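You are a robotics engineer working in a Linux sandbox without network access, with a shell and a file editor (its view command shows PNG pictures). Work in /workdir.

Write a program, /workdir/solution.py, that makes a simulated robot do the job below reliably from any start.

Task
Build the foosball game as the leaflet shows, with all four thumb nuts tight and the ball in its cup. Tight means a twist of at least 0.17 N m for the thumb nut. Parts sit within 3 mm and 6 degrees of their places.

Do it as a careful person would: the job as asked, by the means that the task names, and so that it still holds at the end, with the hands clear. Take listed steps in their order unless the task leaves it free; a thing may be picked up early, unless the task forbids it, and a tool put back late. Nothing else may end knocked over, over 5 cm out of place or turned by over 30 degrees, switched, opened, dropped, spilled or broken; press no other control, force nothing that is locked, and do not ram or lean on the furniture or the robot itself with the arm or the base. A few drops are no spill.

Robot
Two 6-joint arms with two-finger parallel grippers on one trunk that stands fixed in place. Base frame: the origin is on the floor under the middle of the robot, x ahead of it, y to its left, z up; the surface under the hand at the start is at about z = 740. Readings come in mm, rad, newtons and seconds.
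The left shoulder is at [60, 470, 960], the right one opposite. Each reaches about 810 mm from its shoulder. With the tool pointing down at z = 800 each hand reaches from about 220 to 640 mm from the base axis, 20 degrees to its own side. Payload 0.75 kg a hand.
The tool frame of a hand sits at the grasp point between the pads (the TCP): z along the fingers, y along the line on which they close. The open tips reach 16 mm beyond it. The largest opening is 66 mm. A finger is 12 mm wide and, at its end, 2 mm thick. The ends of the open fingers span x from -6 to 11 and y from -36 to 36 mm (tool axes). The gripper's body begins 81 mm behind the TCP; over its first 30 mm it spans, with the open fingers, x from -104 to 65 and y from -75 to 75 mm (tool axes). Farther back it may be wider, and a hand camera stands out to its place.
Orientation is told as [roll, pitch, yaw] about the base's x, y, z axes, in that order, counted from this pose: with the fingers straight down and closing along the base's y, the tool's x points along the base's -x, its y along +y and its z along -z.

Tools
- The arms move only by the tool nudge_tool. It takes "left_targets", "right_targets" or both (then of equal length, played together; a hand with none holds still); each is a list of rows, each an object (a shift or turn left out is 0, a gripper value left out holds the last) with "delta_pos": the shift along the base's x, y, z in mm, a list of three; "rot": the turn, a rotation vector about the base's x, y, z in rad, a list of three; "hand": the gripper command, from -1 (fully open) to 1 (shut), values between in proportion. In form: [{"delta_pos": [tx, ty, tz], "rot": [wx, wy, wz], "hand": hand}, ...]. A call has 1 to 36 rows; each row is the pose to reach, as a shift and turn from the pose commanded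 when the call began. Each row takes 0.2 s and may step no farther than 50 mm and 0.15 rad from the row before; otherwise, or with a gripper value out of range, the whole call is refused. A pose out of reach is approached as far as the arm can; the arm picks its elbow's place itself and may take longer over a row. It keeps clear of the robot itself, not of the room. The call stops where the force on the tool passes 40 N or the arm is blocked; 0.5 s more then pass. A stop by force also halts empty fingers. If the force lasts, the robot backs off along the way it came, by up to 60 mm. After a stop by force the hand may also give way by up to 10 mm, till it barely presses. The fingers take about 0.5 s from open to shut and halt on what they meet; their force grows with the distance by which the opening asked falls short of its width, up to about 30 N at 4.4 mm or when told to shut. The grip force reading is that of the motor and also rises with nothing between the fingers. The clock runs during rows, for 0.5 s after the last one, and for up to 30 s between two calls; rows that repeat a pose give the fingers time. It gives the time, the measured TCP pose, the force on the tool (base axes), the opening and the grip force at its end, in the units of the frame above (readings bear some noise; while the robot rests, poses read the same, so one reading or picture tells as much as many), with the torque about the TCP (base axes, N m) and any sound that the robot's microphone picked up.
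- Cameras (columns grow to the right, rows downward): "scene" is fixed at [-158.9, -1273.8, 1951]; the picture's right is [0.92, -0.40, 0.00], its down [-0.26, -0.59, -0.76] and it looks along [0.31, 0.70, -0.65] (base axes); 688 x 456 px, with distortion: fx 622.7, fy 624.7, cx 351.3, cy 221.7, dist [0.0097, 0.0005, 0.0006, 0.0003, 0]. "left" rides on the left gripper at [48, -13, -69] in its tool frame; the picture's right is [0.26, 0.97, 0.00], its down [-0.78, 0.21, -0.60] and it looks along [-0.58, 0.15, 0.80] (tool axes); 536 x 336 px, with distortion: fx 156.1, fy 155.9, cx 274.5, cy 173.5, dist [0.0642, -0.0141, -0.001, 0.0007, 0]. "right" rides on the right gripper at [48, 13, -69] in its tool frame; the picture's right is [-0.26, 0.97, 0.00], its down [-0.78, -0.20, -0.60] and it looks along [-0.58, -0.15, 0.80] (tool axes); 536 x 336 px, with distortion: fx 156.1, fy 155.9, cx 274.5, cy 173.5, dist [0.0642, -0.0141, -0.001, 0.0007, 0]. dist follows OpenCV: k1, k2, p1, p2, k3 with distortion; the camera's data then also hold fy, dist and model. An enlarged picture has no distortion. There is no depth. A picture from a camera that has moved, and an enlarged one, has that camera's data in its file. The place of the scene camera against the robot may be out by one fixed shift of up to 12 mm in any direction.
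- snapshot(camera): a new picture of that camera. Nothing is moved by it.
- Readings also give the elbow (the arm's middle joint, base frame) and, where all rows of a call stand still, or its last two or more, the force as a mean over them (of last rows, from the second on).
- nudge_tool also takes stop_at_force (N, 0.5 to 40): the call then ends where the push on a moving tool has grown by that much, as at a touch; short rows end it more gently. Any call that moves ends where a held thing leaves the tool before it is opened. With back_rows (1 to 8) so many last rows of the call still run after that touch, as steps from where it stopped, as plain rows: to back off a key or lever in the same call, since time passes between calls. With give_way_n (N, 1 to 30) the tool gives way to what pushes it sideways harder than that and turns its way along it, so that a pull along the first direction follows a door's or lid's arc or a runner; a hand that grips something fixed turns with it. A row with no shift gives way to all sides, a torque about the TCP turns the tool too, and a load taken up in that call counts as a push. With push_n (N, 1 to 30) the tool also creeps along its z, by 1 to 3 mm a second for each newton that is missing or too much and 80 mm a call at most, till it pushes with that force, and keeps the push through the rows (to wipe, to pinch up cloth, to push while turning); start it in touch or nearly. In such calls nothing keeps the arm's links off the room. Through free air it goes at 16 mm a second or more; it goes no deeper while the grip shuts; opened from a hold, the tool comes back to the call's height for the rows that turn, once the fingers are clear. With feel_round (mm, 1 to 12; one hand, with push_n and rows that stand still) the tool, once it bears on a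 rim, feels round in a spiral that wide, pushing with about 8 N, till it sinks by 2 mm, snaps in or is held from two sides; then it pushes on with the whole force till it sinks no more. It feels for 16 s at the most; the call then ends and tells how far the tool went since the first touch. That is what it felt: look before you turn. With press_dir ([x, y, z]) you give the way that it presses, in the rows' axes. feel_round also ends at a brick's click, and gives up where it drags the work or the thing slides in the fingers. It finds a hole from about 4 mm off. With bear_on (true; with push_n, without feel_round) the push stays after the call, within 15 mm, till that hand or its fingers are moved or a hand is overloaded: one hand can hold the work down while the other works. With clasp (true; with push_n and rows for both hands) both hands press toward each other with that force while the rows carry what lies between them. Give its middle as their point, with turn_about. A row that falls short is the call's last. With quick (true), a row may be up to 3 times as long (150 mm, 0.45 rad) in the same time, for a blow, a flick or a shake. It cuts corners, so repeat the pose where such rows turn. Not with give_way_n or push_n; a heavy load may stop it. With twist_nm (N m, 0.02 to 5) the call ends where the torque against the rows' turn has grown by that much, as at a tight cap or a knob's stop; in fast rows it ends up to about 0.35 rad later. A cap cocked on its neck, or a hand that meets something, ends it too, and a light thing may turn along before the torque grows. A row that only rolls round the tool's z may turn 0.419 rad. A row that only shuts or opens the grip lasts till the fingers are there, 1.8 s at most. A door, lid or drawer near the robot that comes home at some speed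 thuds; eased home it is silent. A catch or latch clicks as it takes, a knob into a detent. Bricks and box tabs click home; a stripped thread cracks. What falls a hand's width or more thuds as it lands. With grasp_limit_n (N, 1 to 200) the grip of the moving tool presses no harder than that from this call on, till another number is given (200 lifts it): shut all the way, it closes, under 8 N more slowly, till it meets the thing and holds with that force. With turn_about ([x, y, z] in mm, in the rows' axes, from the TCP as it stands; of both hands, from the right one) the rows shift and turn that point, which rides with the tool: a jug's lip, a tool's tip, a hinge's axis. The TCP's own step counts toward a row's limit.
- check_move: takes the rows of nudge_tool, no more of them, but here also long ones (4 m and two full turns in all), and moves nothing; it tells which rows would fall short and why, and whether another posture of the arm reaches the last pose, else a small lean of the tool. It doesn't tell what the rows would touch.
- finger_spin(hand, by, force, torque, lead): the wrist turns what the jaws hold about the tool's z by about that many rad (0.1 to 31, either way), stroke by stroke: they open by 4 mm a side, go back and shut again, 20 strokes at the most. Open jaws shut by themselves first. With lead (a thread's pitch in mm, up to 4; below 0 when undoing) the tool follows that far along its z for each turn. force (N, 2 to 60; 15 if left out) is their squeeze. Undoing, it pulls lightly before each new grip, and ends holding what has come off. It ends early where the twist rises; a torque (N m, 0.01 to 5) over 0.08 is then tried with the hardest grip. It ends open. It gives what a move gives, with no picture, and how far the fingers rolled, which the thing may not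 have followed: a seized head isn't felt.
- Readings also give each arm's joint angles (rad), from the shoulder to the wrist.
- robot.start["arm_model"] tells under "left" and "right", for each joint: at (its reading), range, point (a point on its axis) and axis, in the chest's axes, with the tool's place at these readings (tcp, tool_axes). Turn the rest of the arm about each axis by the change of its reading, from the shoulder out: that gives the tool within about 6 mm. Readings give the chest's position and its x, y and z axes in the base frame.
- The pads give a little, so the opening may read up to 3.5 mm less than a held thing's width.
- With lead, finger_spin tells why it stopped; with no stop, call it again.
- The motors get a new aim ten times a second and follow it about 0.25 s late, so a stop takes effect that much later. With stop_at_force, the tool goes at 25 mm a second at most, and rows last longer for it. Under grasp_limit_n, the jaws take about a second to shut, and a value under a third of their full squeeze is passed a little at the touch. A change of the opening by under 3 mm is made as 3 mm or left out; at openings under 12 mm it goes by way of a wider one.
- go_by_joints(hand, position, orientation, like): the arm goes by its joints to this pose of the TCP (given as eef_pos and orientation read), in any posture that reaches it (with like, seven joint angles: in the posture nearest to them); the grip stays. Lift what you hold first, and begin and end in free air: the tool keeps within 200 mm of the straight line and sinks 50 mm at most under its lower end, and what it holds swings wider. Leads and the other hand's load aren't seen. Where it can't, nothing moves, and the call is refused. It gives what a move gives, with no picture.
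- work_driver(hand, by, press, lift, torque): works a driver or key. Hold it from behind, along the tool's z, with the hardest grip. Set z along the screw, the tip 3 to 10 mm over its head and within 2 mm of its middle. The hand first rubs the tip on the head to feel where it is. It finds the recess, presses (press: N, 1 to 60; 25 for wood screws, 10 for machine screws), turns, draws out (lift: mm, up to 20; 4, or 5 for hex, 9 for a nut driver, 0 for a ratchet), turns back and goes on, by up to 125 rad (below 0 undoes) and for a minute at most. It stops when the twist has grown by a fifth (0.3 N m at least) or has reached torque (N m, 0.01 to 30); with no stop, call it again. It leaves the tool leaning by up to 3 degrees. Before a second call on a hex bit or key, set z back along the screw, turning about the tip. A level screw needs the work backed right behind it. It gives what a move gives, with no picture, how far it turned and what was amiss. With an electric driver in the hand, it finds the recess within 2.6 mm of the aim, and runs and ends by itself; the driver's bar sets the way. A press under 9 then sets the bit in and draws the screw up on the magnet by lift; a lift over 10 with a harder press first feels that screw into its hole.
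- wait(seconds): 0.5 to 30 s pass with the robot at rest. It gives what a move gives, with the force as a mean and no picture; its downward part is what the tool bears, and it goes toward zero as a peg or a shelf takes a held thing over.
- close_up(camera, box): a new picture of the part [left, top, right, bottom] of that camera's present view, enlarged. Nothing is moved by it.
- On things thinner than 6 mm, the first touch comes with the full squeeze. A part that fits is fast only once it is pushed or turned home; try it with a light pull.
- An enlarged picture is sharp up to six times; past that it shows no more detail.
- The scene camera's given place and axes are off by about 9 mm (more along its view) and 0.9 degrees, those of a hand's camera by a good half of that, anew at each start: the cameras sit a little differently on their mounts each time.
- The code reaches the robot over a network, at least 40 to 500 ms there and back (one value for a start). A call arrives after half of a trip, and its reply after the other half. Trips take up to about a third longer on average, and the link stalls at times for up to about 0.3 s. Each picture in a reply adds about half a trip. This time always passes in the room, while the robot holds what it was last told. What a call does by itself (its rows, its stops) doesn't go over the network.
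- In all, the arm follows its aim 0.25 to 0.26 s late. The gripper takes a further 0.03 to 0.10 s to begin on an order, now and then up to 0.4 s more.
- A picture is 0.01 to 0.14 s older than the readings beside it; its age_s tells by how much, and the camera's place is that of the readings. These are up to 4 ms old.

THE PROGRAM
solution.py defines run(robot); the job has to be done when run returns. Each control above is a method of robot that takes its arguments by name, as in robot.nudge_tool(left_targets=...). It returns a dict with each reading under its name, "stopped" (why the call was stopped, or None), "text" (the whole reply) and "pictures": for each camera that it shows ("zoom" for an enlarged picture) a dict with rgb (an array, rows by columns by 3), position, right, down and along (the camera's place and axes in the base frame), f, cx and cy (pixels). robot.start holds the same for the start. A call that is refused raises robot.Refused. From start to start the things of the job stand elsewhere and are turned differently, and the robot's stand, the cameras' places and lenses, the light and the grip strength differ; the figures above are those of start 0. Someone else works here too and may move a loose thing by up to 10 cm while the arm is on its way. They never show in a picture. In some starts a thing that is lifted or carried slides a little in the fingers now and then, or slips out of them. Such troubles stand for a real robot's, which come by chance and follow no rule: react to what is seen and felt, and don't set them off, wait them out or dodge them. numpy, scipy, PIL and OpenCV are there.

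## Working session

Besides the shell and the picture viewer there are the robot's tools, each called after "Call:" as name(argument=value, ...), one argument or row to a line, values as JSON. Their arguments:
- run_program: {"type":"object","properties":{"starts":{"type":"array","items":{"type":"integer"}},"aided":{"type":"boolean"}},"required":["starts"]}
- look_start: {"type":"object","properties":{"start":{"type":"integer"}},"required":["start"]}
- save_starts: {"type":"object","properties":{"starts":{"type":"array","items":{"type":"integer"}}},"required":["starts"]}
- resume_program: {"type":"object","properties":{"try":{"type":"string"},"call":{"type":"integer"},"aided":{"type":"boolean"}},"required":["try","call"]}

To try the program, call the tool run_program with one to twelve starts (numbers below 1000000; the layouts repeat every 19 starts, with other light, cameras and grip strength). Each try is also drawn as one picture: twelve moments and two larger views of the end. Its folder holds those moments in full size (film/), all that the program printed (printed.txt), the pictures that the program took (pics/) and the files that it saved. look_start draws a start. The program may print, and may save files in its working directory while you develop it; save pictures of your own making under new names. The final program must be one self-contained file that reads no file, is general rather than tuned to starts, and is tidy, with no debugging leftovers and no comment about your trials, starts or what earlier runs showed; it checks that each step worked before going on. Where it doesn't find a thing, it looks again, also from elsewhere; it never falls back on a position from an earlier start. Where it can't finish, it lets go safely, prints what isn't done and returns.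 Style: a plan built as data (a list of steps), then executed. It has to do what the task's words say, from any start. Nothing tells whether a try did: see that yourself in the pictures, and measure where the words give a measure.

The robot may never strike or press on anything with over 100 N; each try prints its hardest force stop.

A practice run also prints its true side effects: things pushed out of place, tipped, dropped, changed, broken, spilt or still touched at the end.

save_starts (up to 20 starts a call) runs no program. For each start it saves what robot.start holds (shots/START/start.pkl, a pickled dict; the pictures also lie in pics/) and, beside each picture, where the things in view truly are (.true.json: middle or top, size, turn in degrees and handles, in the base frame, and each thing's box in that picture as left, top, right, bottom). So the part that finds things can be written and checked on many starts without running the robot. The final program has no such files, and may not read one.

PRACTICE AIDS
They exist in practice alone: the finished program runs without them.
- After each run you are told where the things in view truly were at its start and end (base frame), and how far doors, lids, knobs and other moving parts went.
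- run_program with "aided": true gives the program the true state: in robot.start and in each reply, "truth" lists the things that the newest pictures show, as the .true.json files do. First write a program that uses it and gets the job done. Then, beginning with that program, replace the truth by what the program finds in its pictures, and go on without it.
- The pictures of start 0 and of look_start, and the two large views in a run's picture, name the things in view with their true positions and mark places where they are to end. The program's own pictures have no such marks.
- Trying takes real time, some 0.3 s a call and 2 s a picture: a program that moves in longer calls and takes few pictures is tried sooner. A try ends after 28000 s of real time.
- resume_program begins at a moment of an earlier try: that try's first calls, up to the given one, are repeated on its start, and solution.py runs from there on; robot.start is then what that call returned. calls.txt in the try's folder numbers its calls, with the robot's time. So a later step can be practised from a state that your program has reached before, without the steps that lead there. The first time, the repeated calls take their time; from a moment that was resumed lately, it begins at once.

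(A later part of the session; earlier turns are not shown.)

View /tmp/m.png

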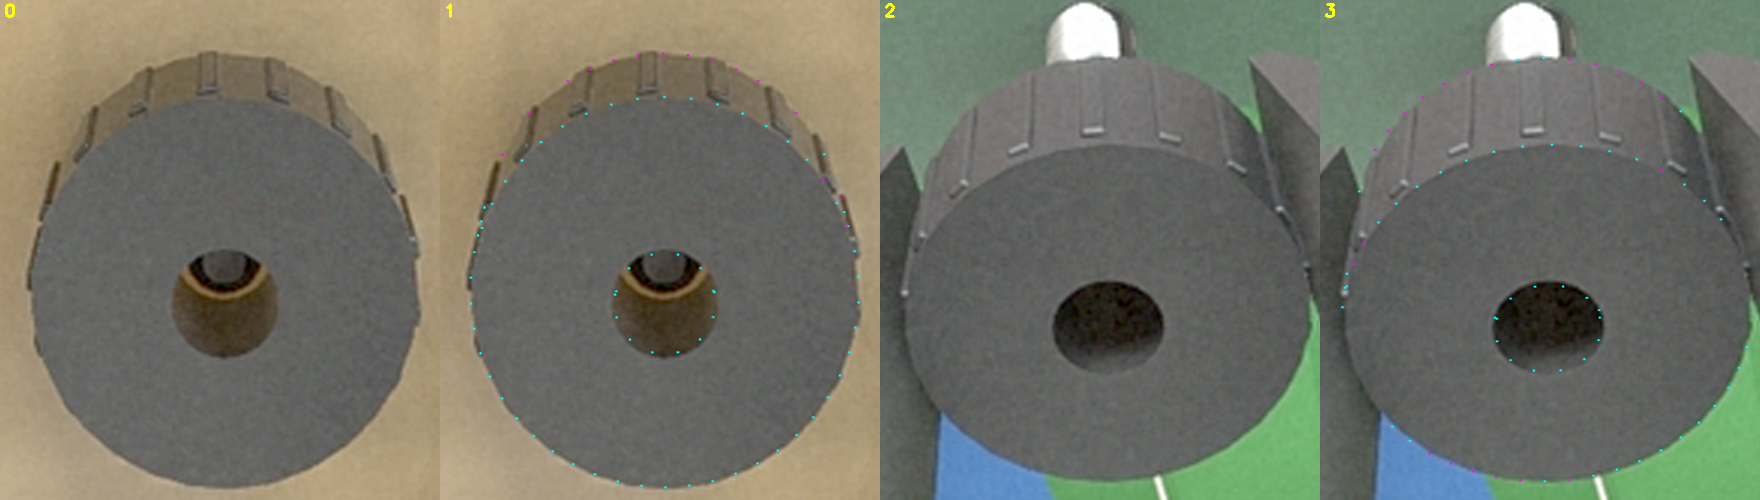

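```bash
cd /workdir; ls; wc -l src/* dev/*.py; ls runs
```

```text
dev
pics
runs
shots
solution.py
src
start0
  107 src/a_geometry.py
  156 src/b_solids.py
   94 src/c_parts.py
  224 src/d_vision.py
   68 src/e_kinematics.py
  192 src/f_arm.py
   67 src/g_calibration.py
   63 dev/aid.py
  173 dev/dims.py
   19 dev/draw.py
    4 dev/env.py
   44 dev/ex.py
    9 dev/fr.py
    6 dev/load.py
   21 dev/mont.py
    8 dev/rec.py
    8 dev/recs.py
   11 dev/truth.py
 1274 total
002_start1
003_start1
005_start7
006_start1
007_start0
007_start5
008_start0
008_start1
008_start2
008_start3
008_start4
008_start5
009_start7
010_start0
010_start12
010_start6
010_start7
010_start9
011_start0
011_start7
012_start7
```

```bash
cd /workdir; cat src/a_geometry.py src/b_solids.py src/c_parts.py
```

```text
"""Builds the table-top foosball game of the leaflet.

Every part is known as a small 3D model. The hand cameras fit these models to
the edges in their pictures, which tells where things lie and where the hands
truly are. The job is a list of steps (PLAN); each is planned from what is seen,
carried out and checked. Lengths are in mm, poses are 4 x 4 matrices.
"""
import itertools
import math

import cv2
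import numpy as np
from scipy.ndimage import maximum_filter1d
from scipy.optimize import least_squares
from scipy.spatial import ConvexHull
from scipy.spatial.transform import Rotation

# ---------------------------------------------------------------- poses

EX, EY, EZ = np.eye(3)
DOWN = np.diag([-1.0, 1.0, -1.0])
DEG = math.pi / 180


def unit(v):
    v = np.asarray(v, float)
    return v / np.maximum(np.linalg.norm(v, axis=-1, keepdims=True), 1e-12)


def norm(v):
    return float(np.linalg.norm(v))


def wrap(angle):
    return (angle + math.pi) % (2 * math.pi) - math.pi


def turn(vector):
    """The rotation matrix of a rotation vector."""
    return cv2.Rodrigues(np.asarray(vector, float))[0]


def turn_vector(matrix):
    return Rotation.from_matrix(matrix[:3, :3]).as_rotvec()


def swing(a, b):
    """The shortest rotation that takes direction a to direction b."""
    axis = np.cross(a, b)
    if norm(axis) < 1e-9 and np.dot(a, b) < 0:
        return turn(math.pi * unit(np.cross(a, [0.3, 0.5, 0.8])))
    return turn(unit(axis) * math.atan2(norm(axis), np.dot(a, b)))


def pose(position=(0, 0, 0), rotation=None):
    result = np.eye(4)
    result[:3, 3] = position
    if rotation is not None:
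        result[:3, :3] = rotation
    return result


def flat_pose(x, y, z, yaw=0.0):
    return pose((x, y, z), turn(EZ * yaw))


def inverse(p):
    return pose(-p[:3, :3].T @ p[:3, 3], p[:3, :3].T)


def apply(p, points):
    return np.asarray(points, float) @ p[:3, :3].T + p[:3, 3]


def shifted(p, shift):
    return pose(p[:3, 3] + shift, p[:3, :3])


def moved(p, twist):
    """The pose turned about its own origin by twist[:3] and shifted by twist[3:]."""
    return pose(p[:3, 3] + twist[3:], turn(twist[:3]) @ p[:3, :3])


def difference(a, b):
    """The twist that moves pose b to pose a."""
    return np.r_[turn_vector(a[:3, :3] @ b[:3, :3].T), a[:3, 3] - b[:3, 3]]


def between(a, b, share):
    return moved(a, difference(b, a) * share)


def yaw_of(p):
    return math.atan2(p[1, 0] - p[0, 1], p[0, 0] + p[1, 1])


def spread(turns, shifts, axes=None, about=(0, 0, 0)):
    """The covariance of a twist: standard turns (degrees) and shifts along given axes.

    The turns are about the point that lies at the offset `about` from the pose's origin.
    """
    axes = np.eye(3) if axes is None else axes[:3, :3]
    w = (axes * np.broadcast_to(turns, 3) * DEG).T
    v = (axes * np.broadcast_to(shifts, 3)).T
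    modes = np.block([[w, np.cross(about, w)], [np.zeros((3, 3)), v]])
    return modes.T @ modes


# ---------------------------------------------------------------- solids

COLOURS = {
    "table": (145, 92, 54), "wood": (165, 104, 54), "board": (160, 125, 72), "pitch": (42, 112, 50),
    "red": (185, 34, 34), "blue": (52, 96, 190), "white": (225, 226, 220), "black": (42, 42, 43),
    "rail": (42, 62, 46), "steel": (150, 148, 145), "brass": (150, 108, 30), "yellow": (225, 190, 36),
    "skin": (225, 180, 140), "hole": (16, 15, 14), "finger": (54, 54, 55), "net": (165, 155, 140)}
MATERIAL = {name: index for index, name in enumerate(COLOURS)}
FACES = 26
SAMPLE_STEP = 1.5
CORNER, SIDE, RING, LINE = range(4)


class Solid:
    """A convex piece: its planes, and samples of the edges that a picture may show of it.

    An edge sample is a row: point, tangent, two normals, radius of the rounding, kind, number.
    """

    def __init__(self, material, corners, normals, edges):
        self.material = MATERIAL[material]
        self.corners = np.asarray(corners, float)
        normals = np.resize(normals, (FACES, 3))
        self.planes = np.c_[normals, (self.corners @ normals.T).max(0)]
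        self.centre = (self.corners.min(0) + self.corners.max(0)) / 2
        self.radius = np.linalg.norm(self.corners - self.centre, axis=1).max()
        self.edges = np.vstack(edges)


def edge_rows(points, tangent, first, second, radius, kind):
    count = len(points)
    vectors = [np.broadcast_to(v, (count, 3)) for v in (tangent, first, second)]
    return np.column_stack([points, *vectors, np.full(count, radius), np.full(count, kind),
                            np.arange(count) - count // 2])


def straight_edge(a, b, first, second, radius, kind):
    a, b = np.asarray(a, float), np.asarray(b, float)
    length = norm(b - a)
    count = int((length - 2 * radius * (kind == CORNER)) / SAMPLE_STEP)
    along = (np.arange(max(count, 0)) - (count - 1) / 2) * SAMPLE_STEP
    return edge_rows((a + b) / 2 + along[:, None] * unit(b - a), unit(b - a), first, second, radius, kind)


def around(radius):
    angles = np.linspace(0, 2 * math.pi, max(12, 4 * int(math.pi * radius / SAMPLE_STEP / 2)), endpoint=False)
    return np.cos(angles)[:, None], np.sin(angles)[:, None]


def hull(material, corners, rounding=0.0):
    corners = np.asarray(corners, float)
    shell = ConvexHull(corners)
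    normals = shell.equations[:, :3]
    edges = []
    for face, neighbours in enumerate(shell.neighbors):
        for other in neighbours:
            if other > face and normals[face] @ normals[other] < 0.999:
                a, b = corners[np.intersect1d(shell.simplices[face], shell.simplices[other])]
                edges.append(straight_edge(a, b, normals[face], normals[other], rounding, CORNER))
    return Solid(material, corners, np.unique(normals.round(6), axis=0), edges)


def box(material, xs, ys, zs, rounding=0.0):
    return hull(material, list(itertools.product(xs, ys, zs)), rounding)


def cylinder(material, a, b, radius, rounding=0.0, rims=True):
    a, b = np.asarray(a, float), np.asarray(b, float)
    axis = unit(b - a)
    u, v = swing(EZ, axis).T[:2]
    angles = np.linspace(0, 2 * math.pi, FACES - 2, endpoint=False)[:, None]
    ring = np.cos(angles) * u + np.sin(angles) * v
    edges = [straight_edge(a + rounding * axis, b - rounding * axis, side * axis, axis, radius, SIDE)
             for side in (-1, 1)]
    cos, sin = around(radius)
    out = cos * u + sin * v
    for end, normal in ((a, -axis), (b, axis)) if rims else ():
        edges.append(edge_rows(end + radius * out, np.cross(axis, out), out, normal, rounding, CORNER))
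    return Solid(material, np.vstack([a + radius * ring, b + radius * ring]), np.vstack([ring, axis, -axis]), edges)


def sphere(material, centre, radius):
    out = unit([p for p in itertools.product((-1, 0, 1), repeat=3) if any(p)])
    cos, sin = around(radius)
    rim = edge_rows(np.tile(centre, (len(cos), 1)), EZ, cos * EX + sin * EY, EZ, radius, RING)
    return Solid(material, np.asarray(centre) + radius * out, out, [rim])


def painted_line(points, width):
    return np.vstack([straight_edge(a, b, EZ, EZ, width, LINE) for a, b in zip(points, points[1:])])


def painted_circle(centre, radius, width):
    cos, sin = around(radius)
    return edge_rows(centre + radius * (cos * EX + sin * EY), cos * EY - sin * EX, EZ, EZ, width, LINE)


class Shape:
    """A rigid thing made of solids."""

    def __init__(self, solids, lines=()):
        self.planes = np.array([s.planes for s in solids])
        self.centres = np.array([s.centre for s in solids])
        self.radii = np.array([s.radius for s in solids])
        self.materials = np.array([s.material for s in solids])
        self.corners = np.vstack([s.corners for s in solids])
        self.edges = np.vstack([s.edges for s in solids] + list(lines))
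        self.low, self.high = self.corners.min(0), self.corners.max(0)
        self.reach = np.linalg.norm(self.corners, axis=1).max()

    def cast(self, origin, rays):
        """For unit rays from an origin: the distance, material and normal of the first hit."""
        offsets = self.centres - origin
        along = rays @ offsets.T
        ray, solid = np.nonzero((offsets ** 2).sum(1) - along ** 2 < self.radii ** 2)
        room = (self.planes[..., 3] - self.planes[..., :3] @ origin)[solid]
        slope = np.einsum("nfk,nk->nf", self.planes[solid, :, :3], rays[ray])
        meet = room / np.where(np.abs(slope) < 1e-9, 1e-9, slope)
        entries = np.where(slope <= -1e-9, meet, -np.inf)
        face, enter = entries.argmax(1), entries.max(1)
        hit = np.nonzero((enter < np.where(slope > -1e-9, meet, np.inf).min(1)) & (enter > 0))[0]
        hit = hit[np.argsort(-enter[hit])]
        distance, material, normal = np.full(len(rays), np.inf), np.zeros(len(rays), int), np.zeros((len(rays), 3))
        distance[ray[hit]] = enter[hit]
        material[ray[hit]] = self.materials[solid[hit]]
        normal[ray[hit]] = self.planes[solid[hit], face[hit], :3]
        return distance, material, normal

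    def clearance(self, points, limit):
        """How far each point lies outside the shape, up to a limit."""
        result = np.full(len(points), float(limit))
        near = np.nonzero(((points > self.low - limit) & (points < self.high + limit)).all(1))[0]
        squares = ((points[near, None] - self.centres) ** 2).sum(2)
        point, solid = np.nonzero(squares < (self.radii + limit) ** 2)
        planes = self.planes[solid]
        outside = np.einsum("nfk,nk->nf", planes[..., :3], points[near[point]]) - planes[..., 3]
        np.minimum.at(result, near[point], outside.max(1))
        return result


def cast(bodies, origin, rays):
    """First hits of rays among (shape, pose) pairs; what misses them all counts as table."""
    distance, material = np.full(len(rays), np.inf), np.full(len(rays), MATERIAL["table"])
    normal, owner = np.tile(EZ, (len(rays), 1)), np.full(len(rays), -1)
    for index, (shape, place) in enumerate(bodies):
        offset = place[:3, 3] - origin
        near = np.nonzero(offset @ offset - (rays @ offset) ** 2 < shape.reach ** 2)[0]
        if len(near):
            d, m, n = shape.cast(-offset @ place[:3, :3], rays[near] @ place[:3, :3])
            closer = d < distance[near]
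            near = near[closer]
            distance[near], material[near], owner[near] = d[closer], m[closer], index
            normal[near] = n[closer] @ place[:3, :3].T
    return distance, material, normal, owner



# ---------------------------------------------------------------- the parts

TABLE = 740.0
BOARD = 8.0
WALL_TOP, PITCH_LEVEL, POCKET_FLOOR, ROD_LEVEL, CUP_FLOOR = 81.0, 27.1, 24.0, 72.8, 55.5
STUD, STUD_TOP, PIN_TOP = (70.0, 79.0), 103.0, 90.0
RAIL_HEIGHT, BALL_RADIUS = 12.0, 9.0
SIDES = (-1, 1)


def cabinet_shape():
    """x runs to the blue end, the cup hangs on the -y side, the origin is on the table."""
    top, pitch = WALL_TOP, PITCH_LEVEL
    solids = [box("pitch", (-135.3, 135.3), (-73, 73), (23, pitch)), box("wood", (-135, 135), (-73, 73), (15, 23)),
              box("wood", (-13.3, 13.3), (-111.7, -108.2), (52, 62.5), 0.6),
              box("wood", (-13.3, 13.3), (-88.5, -84), (52, 62.5), 0.6),
              box("wood", (-13.3, 13.3), (-111.7, -84), (52, CUP_FLOOR), 0.6)]
    lines = [painted_line([(0, -73, pitch), (0, 73, pitch)], 1.2), painted_circle(EZ * pitch, 24, 1.2)]
    cuts = [-147] + [x + s * 4.35 for x in (-105, -35, 35, 105) for s in SIDES] + [147]
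    for s in SIDES:
        wall = (s * 72.9, s * 85)
        solids += [box("wood", (-147, 147), wall, (14.7, 69.7), 1.0),
                   box("red" if s < 0 else "blue", (s * 102.45, s * 135.3), (-29.4, 29.4), (26, pitch + 0.05)),
                   box("wood", (s * 135, s * 174.4), (-33.3, 33.3), (17, POCKET_FLOOR), 1.0),
                   box("wood", (s * 168.5, s * 174.4), (-33.3, 33.3), (22, 32.7), 1.0),
                   box("wood", (s * 9.8, s * 13.3), (-111.7, -84), (52, 62.5), 0.6)]
        for a, b in zip(cuts[::2], cuts[1::2]):
            profile = ((a, 67), (b, 67), (a, top - 2.2), (b, top - 2.2), (a + 2.2, top), (b - 2.2, top))
            solids.append(hull("wood", [(x, y, z) for y in wall for x, z in profile], 0.5))
        lines.append(painted_line([(s * x, y, pitch) for x, y in
                                   ((135, 46.65), (83.7, 46.65), (83.7, -46.65), (135, -46.65))], 1.2))
        for t in SIDES:
            stud = np.array([s * STUD[0], t * STUD[1], 0])
            solids += [box("wood", (s * 134.8, s * 147), (t * 27.7, t * 76), (14.7, top), 1.0),
                       box("wood", (s * 145, s * 174.4), (t * 27.5, t * 33.3), (22, 32.7), 1.0),
                       box("wood", (s * 122, s * 147), (t * 60, t * 85), (0, 15), 1.0),
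                       cylinder("steel", stud + EZ * (top - 1), stud + EZ * (STUD_TOP - 1), 3.05, 1.0),
                       cylinder("brass", (s * 141, t * 43, top - 1), (s * 141, t * 43, PIN_TOP), 2.55, 2.0)]
    return Shape(solids, lines)


def goal_shape():
    """Open toward -x."""
    solids = [box("white", (-16, 16), (-27, 27), heights, 0.6) for heights in ((0, 3), (47, 50))]
    solids.append(box("net", (14, 15.5), (-24, 24), (3, 47)))
    for s in SIDES:
        solids.append(box("net", (-13, 13), (s * 25, s * 26.5), (3, 47)))
        solids += [box("white", (t * 13, t * 16), (s * 24, s * 27), (1, 49), 0.6) for t in SIDES]
    return Shape(solids)


def nut_shape():
    return Shape([cylinder("black", EZ * 4.8, EZ * 16, 12, 0.2), cylinder("brass", EZ * 0, EZ * 4.8, 7.7, 0.2),
                  cylinder("hole", EZ * -0.05, EZ * 16.05, 3.1)])


def bar_shape(colour):
    """Along x."""
    solids = [box(colour, (-54, 54), (-8, 8), (0, 10.8), 0.8), cylinder("steel", (-33, 0, 19.5), (33, 0, 19.5), 1.2)]
    for s in SIDES:
        solids += [box(colour, (s * 30.8, s * 34.8), (-2.6, 2.6), (10, 25), 0.6),
                   cylinder("hole", (s * 43, 0, -0.05), (s * 43, 0, 10.85), 3.0)]
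    solids += [cylinder("white", (x - 3.9, 0, 19.5), (x + 3.9, 0, 19.5), 5, 3.8) for x in range(-18, 19, 9)]
    return Shape(solids)


def rail_shape():
    return Shape([box("rail", (-147, 147), (-9, 9), (0, RAIL_HEIGHT), 0.8)]
                 + [cylinder("hole", (s * STUD[0], 0, -0.05), (s * STUD[0], 0, RAIL_HEIGHT + 0.05), 3.4) for s in SIDES])


def rod_shape(colour, men):
    """Along x with the handle at -x; the origin is on the axis, between the bumpers."""
    solids = [cylinder("steel", EX * -108, EX * 110.5, 3, 0.3), cylinder(colour, EX * -160, EX * -108, 8.4, 1.5)]
    solids += [cylinder("black", EX * (s * 57 - 3.1), EX * (s * 57 + 3.1), 6.3, 1.0) for s in SIDES]
    for x in men:
        solids += [box(colour, (x - 8.7, x + 8.7), (-5.5, 5.5), (-14.3, 7.5), 2.0),
                   box("white", (x - 7, x + 7), (-4.8, 4.8), (-24.5, -13.3), 1.5),
                   box(colour, (x - 4.7, x + 4.7), (-3.6, 3.6), (-38, -23.5), 1.0),
                   box("black", (x - 5.3, x + 5.3), (-5, 5), (-44, -38), 1.0), sphere("skin", (x, 0, 12), 6)]
    return Shape(solids)


def finger_shape(margin=0.0):
    """The finger on the +y side, with its tip's inner face at y = 0."""
    m = margin
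    return Shape([hull("finger", [(x, y, 16 + m) for x in (-2.2 - m, 7.6 + m) for y in (-m, 1.7 + m)]
                       + [(x, y, -44) for x in (-21.4 - m, 20.5 + m) for y in (4.7 - m, 25 + m)])])


CABINET = cabinet_shape()
FINGER, FINGER_SHADOW = finger_shape(), finger_shape(1.5)
```

```bash
cd /workdir; cat src/d_vision.py src/e_kinematics.py
```

```text
# ---------------------------------------------------------------- pictures

def features(rgb):
    """Red against green, blue against green, and brightness, all as logarithms."""
    r, g, b = np.moveaxis(np.log(np.asarray(rgb, np.float32) + 10), -1, 0)
    return np.stack([r - g, b - g, (r + g + b) / 5], -1)


LOOKS = features(list(COLOURS.values()))


class View:
    """One picture, without distortion, and the pose of its camera (x right, y down, z along)."""

    def __init__(self, picture):
        rgb = np.asarray(picture["rgb"])
        self.f, self.centre = float(picture["f"]), np.array([picture["cx"], picture["cy"]], float)
        self.size = np.array(rgb.shape[1::-1])
        if np.any(picture.get("dist", 0)):
            given = np.array([[self.f, 0, self.centre[0]], [0, picture.get("fy", self.f), self.centre[1]], [0, 0, 1]])
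            wanted = np.array([[self.f, 0, self.centre[0]], [0, self.f, self.centre[1]], [0, 0, 1]])
            maps = cv2.initUndistortRectifyMap(given, np.asarray(picture["dist"], float), None, wanted,
                                               tuple(self.size), cv2.CV_32FC1)
            rgb = cv2.remap(rgb, *maps, cv2.INTER_LINEAR, borderMode=cv2.BORDER_REPLICATE)
        self.rgb = rgb
        self.image = features(cv2.GaussianBlur(rgb.astype(np.float32), (0, 0), 0.7))
        axes = np.array([picture["right"], picture["down"], picture["along"]], float).T
        self.pose = pose(picture["position"], Rotation.from_matrix(axes).as_matrix())
        self.fingers = []

    @property
    def eye(self):
        return self.pose[:3, 3]

    def project(self, points):
        local = (np.asarray(points, float) - self.eye) @ self.pose[:3, :3]
        depth = local[..., 2]
        return local[..., :2] / np.maximum(depth, 1.0)[..., None] * self.f + self.centre, depth

    def rays(self, pixels):
        flat = (np.asarray(pixels, float) - self.centre) / self.f
        return unit(np.concatenate([flat, np.ones(flat.shape[:-1] + (1,))], -1) @ self.pose[:3, :3].T)

    def on_level(self, pixels, height):
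        rays = self.rays(pixels)
        return self.eye + rays * ((height - self.eye[2]) / np.minimum(rays[..., 2:], -0.02))

    def shows(self, pixels, margin=2):
        return ((pixels > margin) & (pixels < self.size - 1 - margin)).all(-1)

    def sample(self, pixels):
        pixels = np.asarray(pixels, np.float32)
        return cv2.remap(self.image, pixels[..., 0], pixels[..., 1], cv2.INTER_LINEAR, borderMode=cv2.BORDER_REPLICATE)

    def blockers(self):
        return [(shape, self.pose @ place) for shape, place in self.fingers]


class Outline:
    """The edge points of a shape that a view should show, and how each should look."""

    def __init__(self, view, shape, place, others=(), most=500):
        self.view = view
        rows = shape.edges
        eye = apply(inverse(place), view.eye)
        point, tangent, first, second = rows[:, 0:3], rows[:, 3:6].copy(), rows[:, 6:9], rows[:, 9:12]
        radius, kind, number = rows[:, 12:13], rows[:, 13], rows[:, 14].astype(int)
        sight = eye - point
        facing_first, facing_second = (sight * first).sum(1) > 0, (sight * second).sum(1) > 0
        across = unit(np.cross(tangent, sight))

        middle = unit(first + second)
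        outward = across * np.sign((across * middle).sum(1, keepdims=True))
        outward = np.where((facing_first & facing_second)[:, None], middle, outward)
        inset = (first + second) / (1 + (first * second).sum(1, keepdims=True) + 1e-6)
        seen = np.where((kind == CORNER)[:, None], point + radius * (outward - inset), point)

        curved = (kind == SIDE) | (kind == RING)
        toward = unit(sight - (kind == SIDE)[:, None] * tangent * (sight * tangent).sum(1, keepdims=True))
        u = unit(np.cross(toward, [0.36, 0.48, 0.8]))
        outward = np.where((kind == RING)[:, None], first[:, :1] * u + first[:, 1:2] * np.cross(toward, u),
                           np.cross(first, toward))
        sine = np.clip(radius / np.maximum((sight * toward).sum(1, keepdims=True), 1e-6), 0, 1)
        seen = np.where(curved[:, None], point + radius * (outward * np.sqrt(1 - sine ** 2) + toward * sine), seen)
        tangent[kind == RING] = np.cross(toward, outward)[kind == RING]
        sharp = np.where(curved[:, None], seen, point)

        pixel, depth = view.project(apply(place, seen))
        step = view.project(apply(place, seen + tangent * SAMPLE_STEP))[0] - pixel
        length = np.linalg.norm(step, axis=1)
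        keep = (curved | facing_first | facing_second) & (depth > 20) & view.shows(pixel) & (length > 0.08)
        spacing = max(3.0, length[keep].sum() / (2.5 * most))
        keep &= number % np.ceil(spacing / np.maximum(length, 0.08)).astype(int) == 0
        seen, sharp, pixel, depth, kind = seen[keep], apply(place, sharp[keep]), pixel[keep], depth[keep], kind[keep]
        normal = unit(step[keep]) @ np.array([[0.0, 1.0], [-1.0, 0.0]])
        width = radius[keep, 0] * view.f / depth

        count = len(seen)
        base = view.project(sharp)[0]
        aside = normal * np.where(curved[keep], 1.5 + 0.12 * width, 1.5)[:, None]
        rays = view.rays(np.vstack([base, base - aside, base + aside]))
        bodies = [(shape, place)] + list(others) + view.blockers()
        distance, material, facing, owner = (v.reshape((3, count) + v.shape[1:]) for v in cast(bodies, view.eye, rays))
        own = np.linalg.norm(sharp - view.eye, axis=1)
        slack = np.where(curved[keep], 0.8 + 0.6 * radius[keep, 0], 0.6)
        hidden = ((owner[1:] != 0) & (distance[1:] < own - 4)).any(0)
        change = LOOKS[material[2]] - LOOKS[material[1]]
        contrast = np.linalg.norm(change, axis=1)
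        crease = (facing[1] * facing[2]).sum(1) < 0.8
        stepped = np.abs(np.minimum(distance[1], 1e4) - np.minimum(distance[2], 1e4)) > 12
        keep = (distance[0] > own - slack) & ~hidden & ((contrast > 0.3) | crease | stepped | (kind == LINE))

        self.points, self.normal, self.width = seen[keep], normal[keep], width[keep]
        self.line, self.plain = kind[keep] == LINE, (contrast[keep] <= 0.3) & (kind[keep] != LINE)
        change = np.where(self.line[:, None], LOOKS[MATERIAL["white"]] - LOOKS[MATERIAL["pitch"]], change[keep])
        contrast = np.maximum(np.linalg.norm(change, axis=1), 1e-6)
        self.direction = change / contrast[:, None]
        self.expected = np.select([self.plain, self.line], [0.12, np.clip(self.width / 5, 0.1, 0.5)], 0.45 * contrast)
        self.weight = np.where(self.plain, 0.35, 1.0)

    def __len__(self):
        return len(self.points)

    def profiles(self, place, radius):
        """How much the picture looks like each edge, at whole pixels along its normal."""
        pixel = self.view.project(apply(place, self.points))[0]
        gap = np.where(self.line, np.maximum(1.8, self.width), 1.2)[:, None, None]
        centres = pixel[:, None] + np.arange(-radius, radius + 1)[:, None] * self.normal[:, None]
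        along = (self.normal @ np.array([[0.0, -1.2], [1.2, 0.0]]))[:, None]
        before, here, after = (
            (self.view.sample(centres + side * gap * self.normal[:, None] + along)
             + self.view.sample(centres + side * gap * self.normal[:, None] - along)) / 2 for side in (-1, 0, 1))
        change = np.where(self.line[:, None, None], here - (before + after) / 2, after - before)
        response = np.einsum("nsk,nk->ns", change, self.direction)
        response[self.plain] = np.linalg.norm(change[self.plain], axis=2) - 0.02
        return np.maximum(response / self.expected[:, None], 0) * self.view.shows(centres, 1)

    def slopes(self, place):
        """How far each point moves along its normal, in pixels, for each part of a twist."""
        view = self.view
        world = apply(place, self.points)
        pixel, depth = view.project(world)
        back = -(self.normal * (pixel - view.centre)).sum(1, keepdims=True)
        gradient = np.hstack([self.normal * view.f, back]) @ view.pose[:3, :3].T / depth[:, None]
        return np.hstack([np.cross(world - place[:3, 3], gradient), gradient])

    def matches(self, place, radius):
        """The offset of the best edge near each point, and its strength from 0 to 1."""
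        profile = self.profiles(place, radius + 1)
        inner = profile[:, 1:-1]
        peak = (inner >= profile[:, :-2]) & (inner > profile[:, 2:])
        nearness = np.exp(-0.5 * (np.arange(-radius, radius + 1) / (0.8 * radius)) ** 2)
        best = (np.tanh(inner) * peak * nearness).argmax(1)
        rows = np.arange(len(best))
        low, top, high = (profile[rows, best + k] for k in range(3))
        fine = np.clip((high - low) / np.maximum(2 * (2 * top - low - high), 1e-6), -0.5, 0.5)
        return best - radius + fine, np.clip(1.6 * top - 0.3, 0, 1) * peak[rows, best]


class Fit:
    """A fitted pose; `share` of its `count` expected edge points were found."""

    def __init__(self, place, share=0.0, count=0.0, information=None):
        self.pose, self.share, self.count = place, share, count
        self.information = np.zeros((6, 6)) if information is None else information


def search(outlines, place, root, offset):
    """The best node of a grid over the doubt that is left, and the doubt that remains after it."""
    slopes = np.vstack([o.slopes(place) for o in outlines]) @ root
    values, vectors = np.linalg.eigh(slopes.T @ slopes / len(slopes))
    sizes = np.sqrt(np.maximum(values, 1e-9))
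    step = 1.5
    while np.prod(2 * np.floor(2.2 * sizes / step + 0.3) + 1) > 4000:
        step *= 1.15
    halves = np.floor(2.2 * sizes / step + 0.3)
    nodes = np.stack(np.meshgrid(*[np.arange(-h, h + 1) * step / s for h, s in zip(halves, sizes)]), -1).reshape(-1, 6)
    nodes = nodes[(nodes ** 2).sum(1) < 9] @ vectors.T
    radius = int(min(3 * norm(sizes) + step + 2, 110))
    profiles = np.vstack([np.minimum(o.profiles(place, radius), 1) * o.weight[:, None] for o in outlines])
    profiles = maximum_filter1d(profiles, 2 * int(step * 0.6) + 1, axis=1)
    profiles = cv2.blur(profiles.astype(np.float32), (2 * int(step * 0.5) + 1, 1))
    index = np.clip(np.rint(nodes @ slopes.T).astype(int) + radius, 0, 2 * radius)
    score = profiles[np.arange(len(slopes)), index].mean(1) - 0.006 * ((nodes + offset) ** 2).sum(1)
    return root @ nodes[score.argmax()], root @ vectors * np.minimum(1, 0.7 * step / sizes), norm(np.minimum(sizes, step))


def fit(views, shape, start, doubt, others=(), most=450):
    """Fits a shape to the edges in the views, from a start pose whose twist has the covariance `doubt`."""
    doubt = doubt + spread(0.01, 0.01)
    prior, first_root = np.linalg.inv(doubt), np.linalg.cholesky(doubt)
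    place, root = start, first_root

    def look(points):
        found = (Outline(view, shape, place, others, points) for view in views)
        return [o for o in found if len(o) >= 4]

    for _ in range(4):
        outlines = look(min(most, 220))
        if not outlines:
            return Fit(start)
        twist, root, left = search(outlines, place, root, np.linalg.solve(first_root, difference(place, start)))
        place = moved(place, twist)
        if left < 4.5:
            break
    for stage, (radius, scale) in enumerate(((5, 2.0), (4, 1.2), (3, 0.8), (3, 0.6))):
        if stage % 2 == 0:
            outlines = look(most)
            if not outlines:
                return Fit(start)
        offset, strength = np.hstack([o.matches(place, radius) for o in outlines])
        slopes = np.vstack([o.slopes(place) for o in outlines])
        trust = np.hstack([o.weight for o in outlines])
        gain = min(1.0, 40 / max((trust * strength).sum(), 1)) / 0.5 ** 2
        twist, away = np.zeros(6), difference(place, start)
        for _ in range(4):
            weight = gain * trust * strength / (1 + ((offset - slopes @ twist) / scale) ** 2)
            information = slopes.T @ (slopes * weight[:, None])
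            twist = np.linalg.solve(information + prior, slopes.T @ (weight * offset) - prior @ away)
        place = moved(place, twist)
    found = strength * np.exp(-0.5 * ((offset - slopes @ twist) / 1.3) ** 2)
    return Fit(place, float(found @ trust / trust.sum()), float(trust.sum()), information)


# ---------------------------------------------------------------- arm geometry

class Linkage:
    """The six joints of an arm: base, shoulder, elbow, forearm roll, wrist pitch, wrist roll."""

    def __init__(self, model, chest):
        points = np.array(model["point"], float)
        self.shoulder = points[1] + np.round(chest)
        self.upper, self.fore = norm(points[3] - points[1]), norm(points[5] - points[3])
        self.hand = norm(model["tcp"] - points[5])
        self.roll_limit = model["range"][6][1] - 0.08

    def wrist(self, tool):
        return tool[..., :3, 3] - self.hand * tool[..., :3, 2]

    def angles(self, tool):
        """Joint angles for one tool pose or an array of them, elbow up."""
        x, y, z = np.moveaxis(self.wrist(tool) - self.shoulder, -1, 0)
        base, rise = np.arctan2(y, x), np.arctan2(z, np.hypot(x, y))
        span = np.minimum(np.sqrt(x * x + y * y + z * z), self.upper + self.fore - 1e-3)
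        excess = self.upper ** 2 - self.fore ** 2
        upper = rise + np.arccos(np.clip((span ** 2 + excess) / (2 * self.upper * span), -1, 1))
        fore = rise - np.arccos(np.clip((span ** 2 - excess) / (2 * self.fore * span), -1, 1))
        side = np.stack([-np.sin(base), np.cos(base), 0 * base], -1)
        ahead = np.stack([np.cos(fore) * np.cos(base), np.cos(fore) * np.sin(base), np.sin(fore)], -1)
        fingers = tool[..., :3, 2]
        hinge = unit(np.cross(ahead, fingers))
        twist = np.arctan2((np.cross(side, hinge) * ahead).sum(-1), (side * hinge).sum(-1))
        pitch = np.arccos(np.clip((ahead * fingers).sum(-1), -1, 1))
        roll = np.arctan2((hinge * tool[..., :3, 0]).sum(-1), (hinge * tool[..., :3, 1]).sum(-1))
        return np.stack([base, -upper, upper - fore, twist, pitch, roll], -1)

    def room(self, tool):
        """How well a pose can be reached, roughly in mm to spare; below 0 it cannot."""
        angles = self.angles(tool)
        span = np.linalg.norm(self.wrist(tool) - self.shoulder, axis=-1)
        return np.minimum.reduce([self.upper + self.fore - 9 - span, span - 170, (-0.19 - angles[..., 1]) * 150,
                                  (angles[..., 4] - 0.3) * 150, (2.1 - angles[..., 4]) * 150,
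                                  (self.roll_limit - np.abs(angles[..., 5])) * 150,
                                  (1.7 - np.abs(angles[..., 3])) * 150, (1.8 - np.abs(angles[..., 0])) * 150])

    def chain(self, angles):
        """The tool pose, and each joint's axis and a point on it."""
        rotation, point, axes, points = np.eye(3), self.shoulder.copy(), [], []
        for angle, axis, length in zip(angles, (EZ, EY, EY, EX, EY, EX), (0, self.upper, self.fore, 0, self.hand, 0)):
            axes.append(rotation @ axis)
            points.append(point)
            rotation = rotation @ turn(axis * angle)
            point = point + length * rotation[:, 0]
        return pose(point, rotation @ turn(EY * math.pi / 2)), np.array(axes), np.array(points)

    def tool(self, angles):
        return self.chain(angles)[0]

    def jacobian(self, angles):
        tool, axes, points = self.chain(angles)
        return np.vstack([axes.T, np.cross(axes, tool[:3, 3] - points).T])

    def sag(self, angles):
        """Gravity's torque on each joint, in kg m."""
        tool, axes, points = self.chain(angles)
        masses = ((0.8, 1, (points[1] + points[2]) / 2), (0.7, 2, (points[2] + points[4]) / 2),
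                  (0.8, 5, tool[:3, 3] - 110 * tool[:3, 2] - 10 * tool[:3, 0]))
        torque = np.zeros(6)
        for mass, last, centre in masses:
            torque[:last + 1] += mass * np.cross(centre - points, axes)[:last + 1, 2]
        return torque / 1000
```

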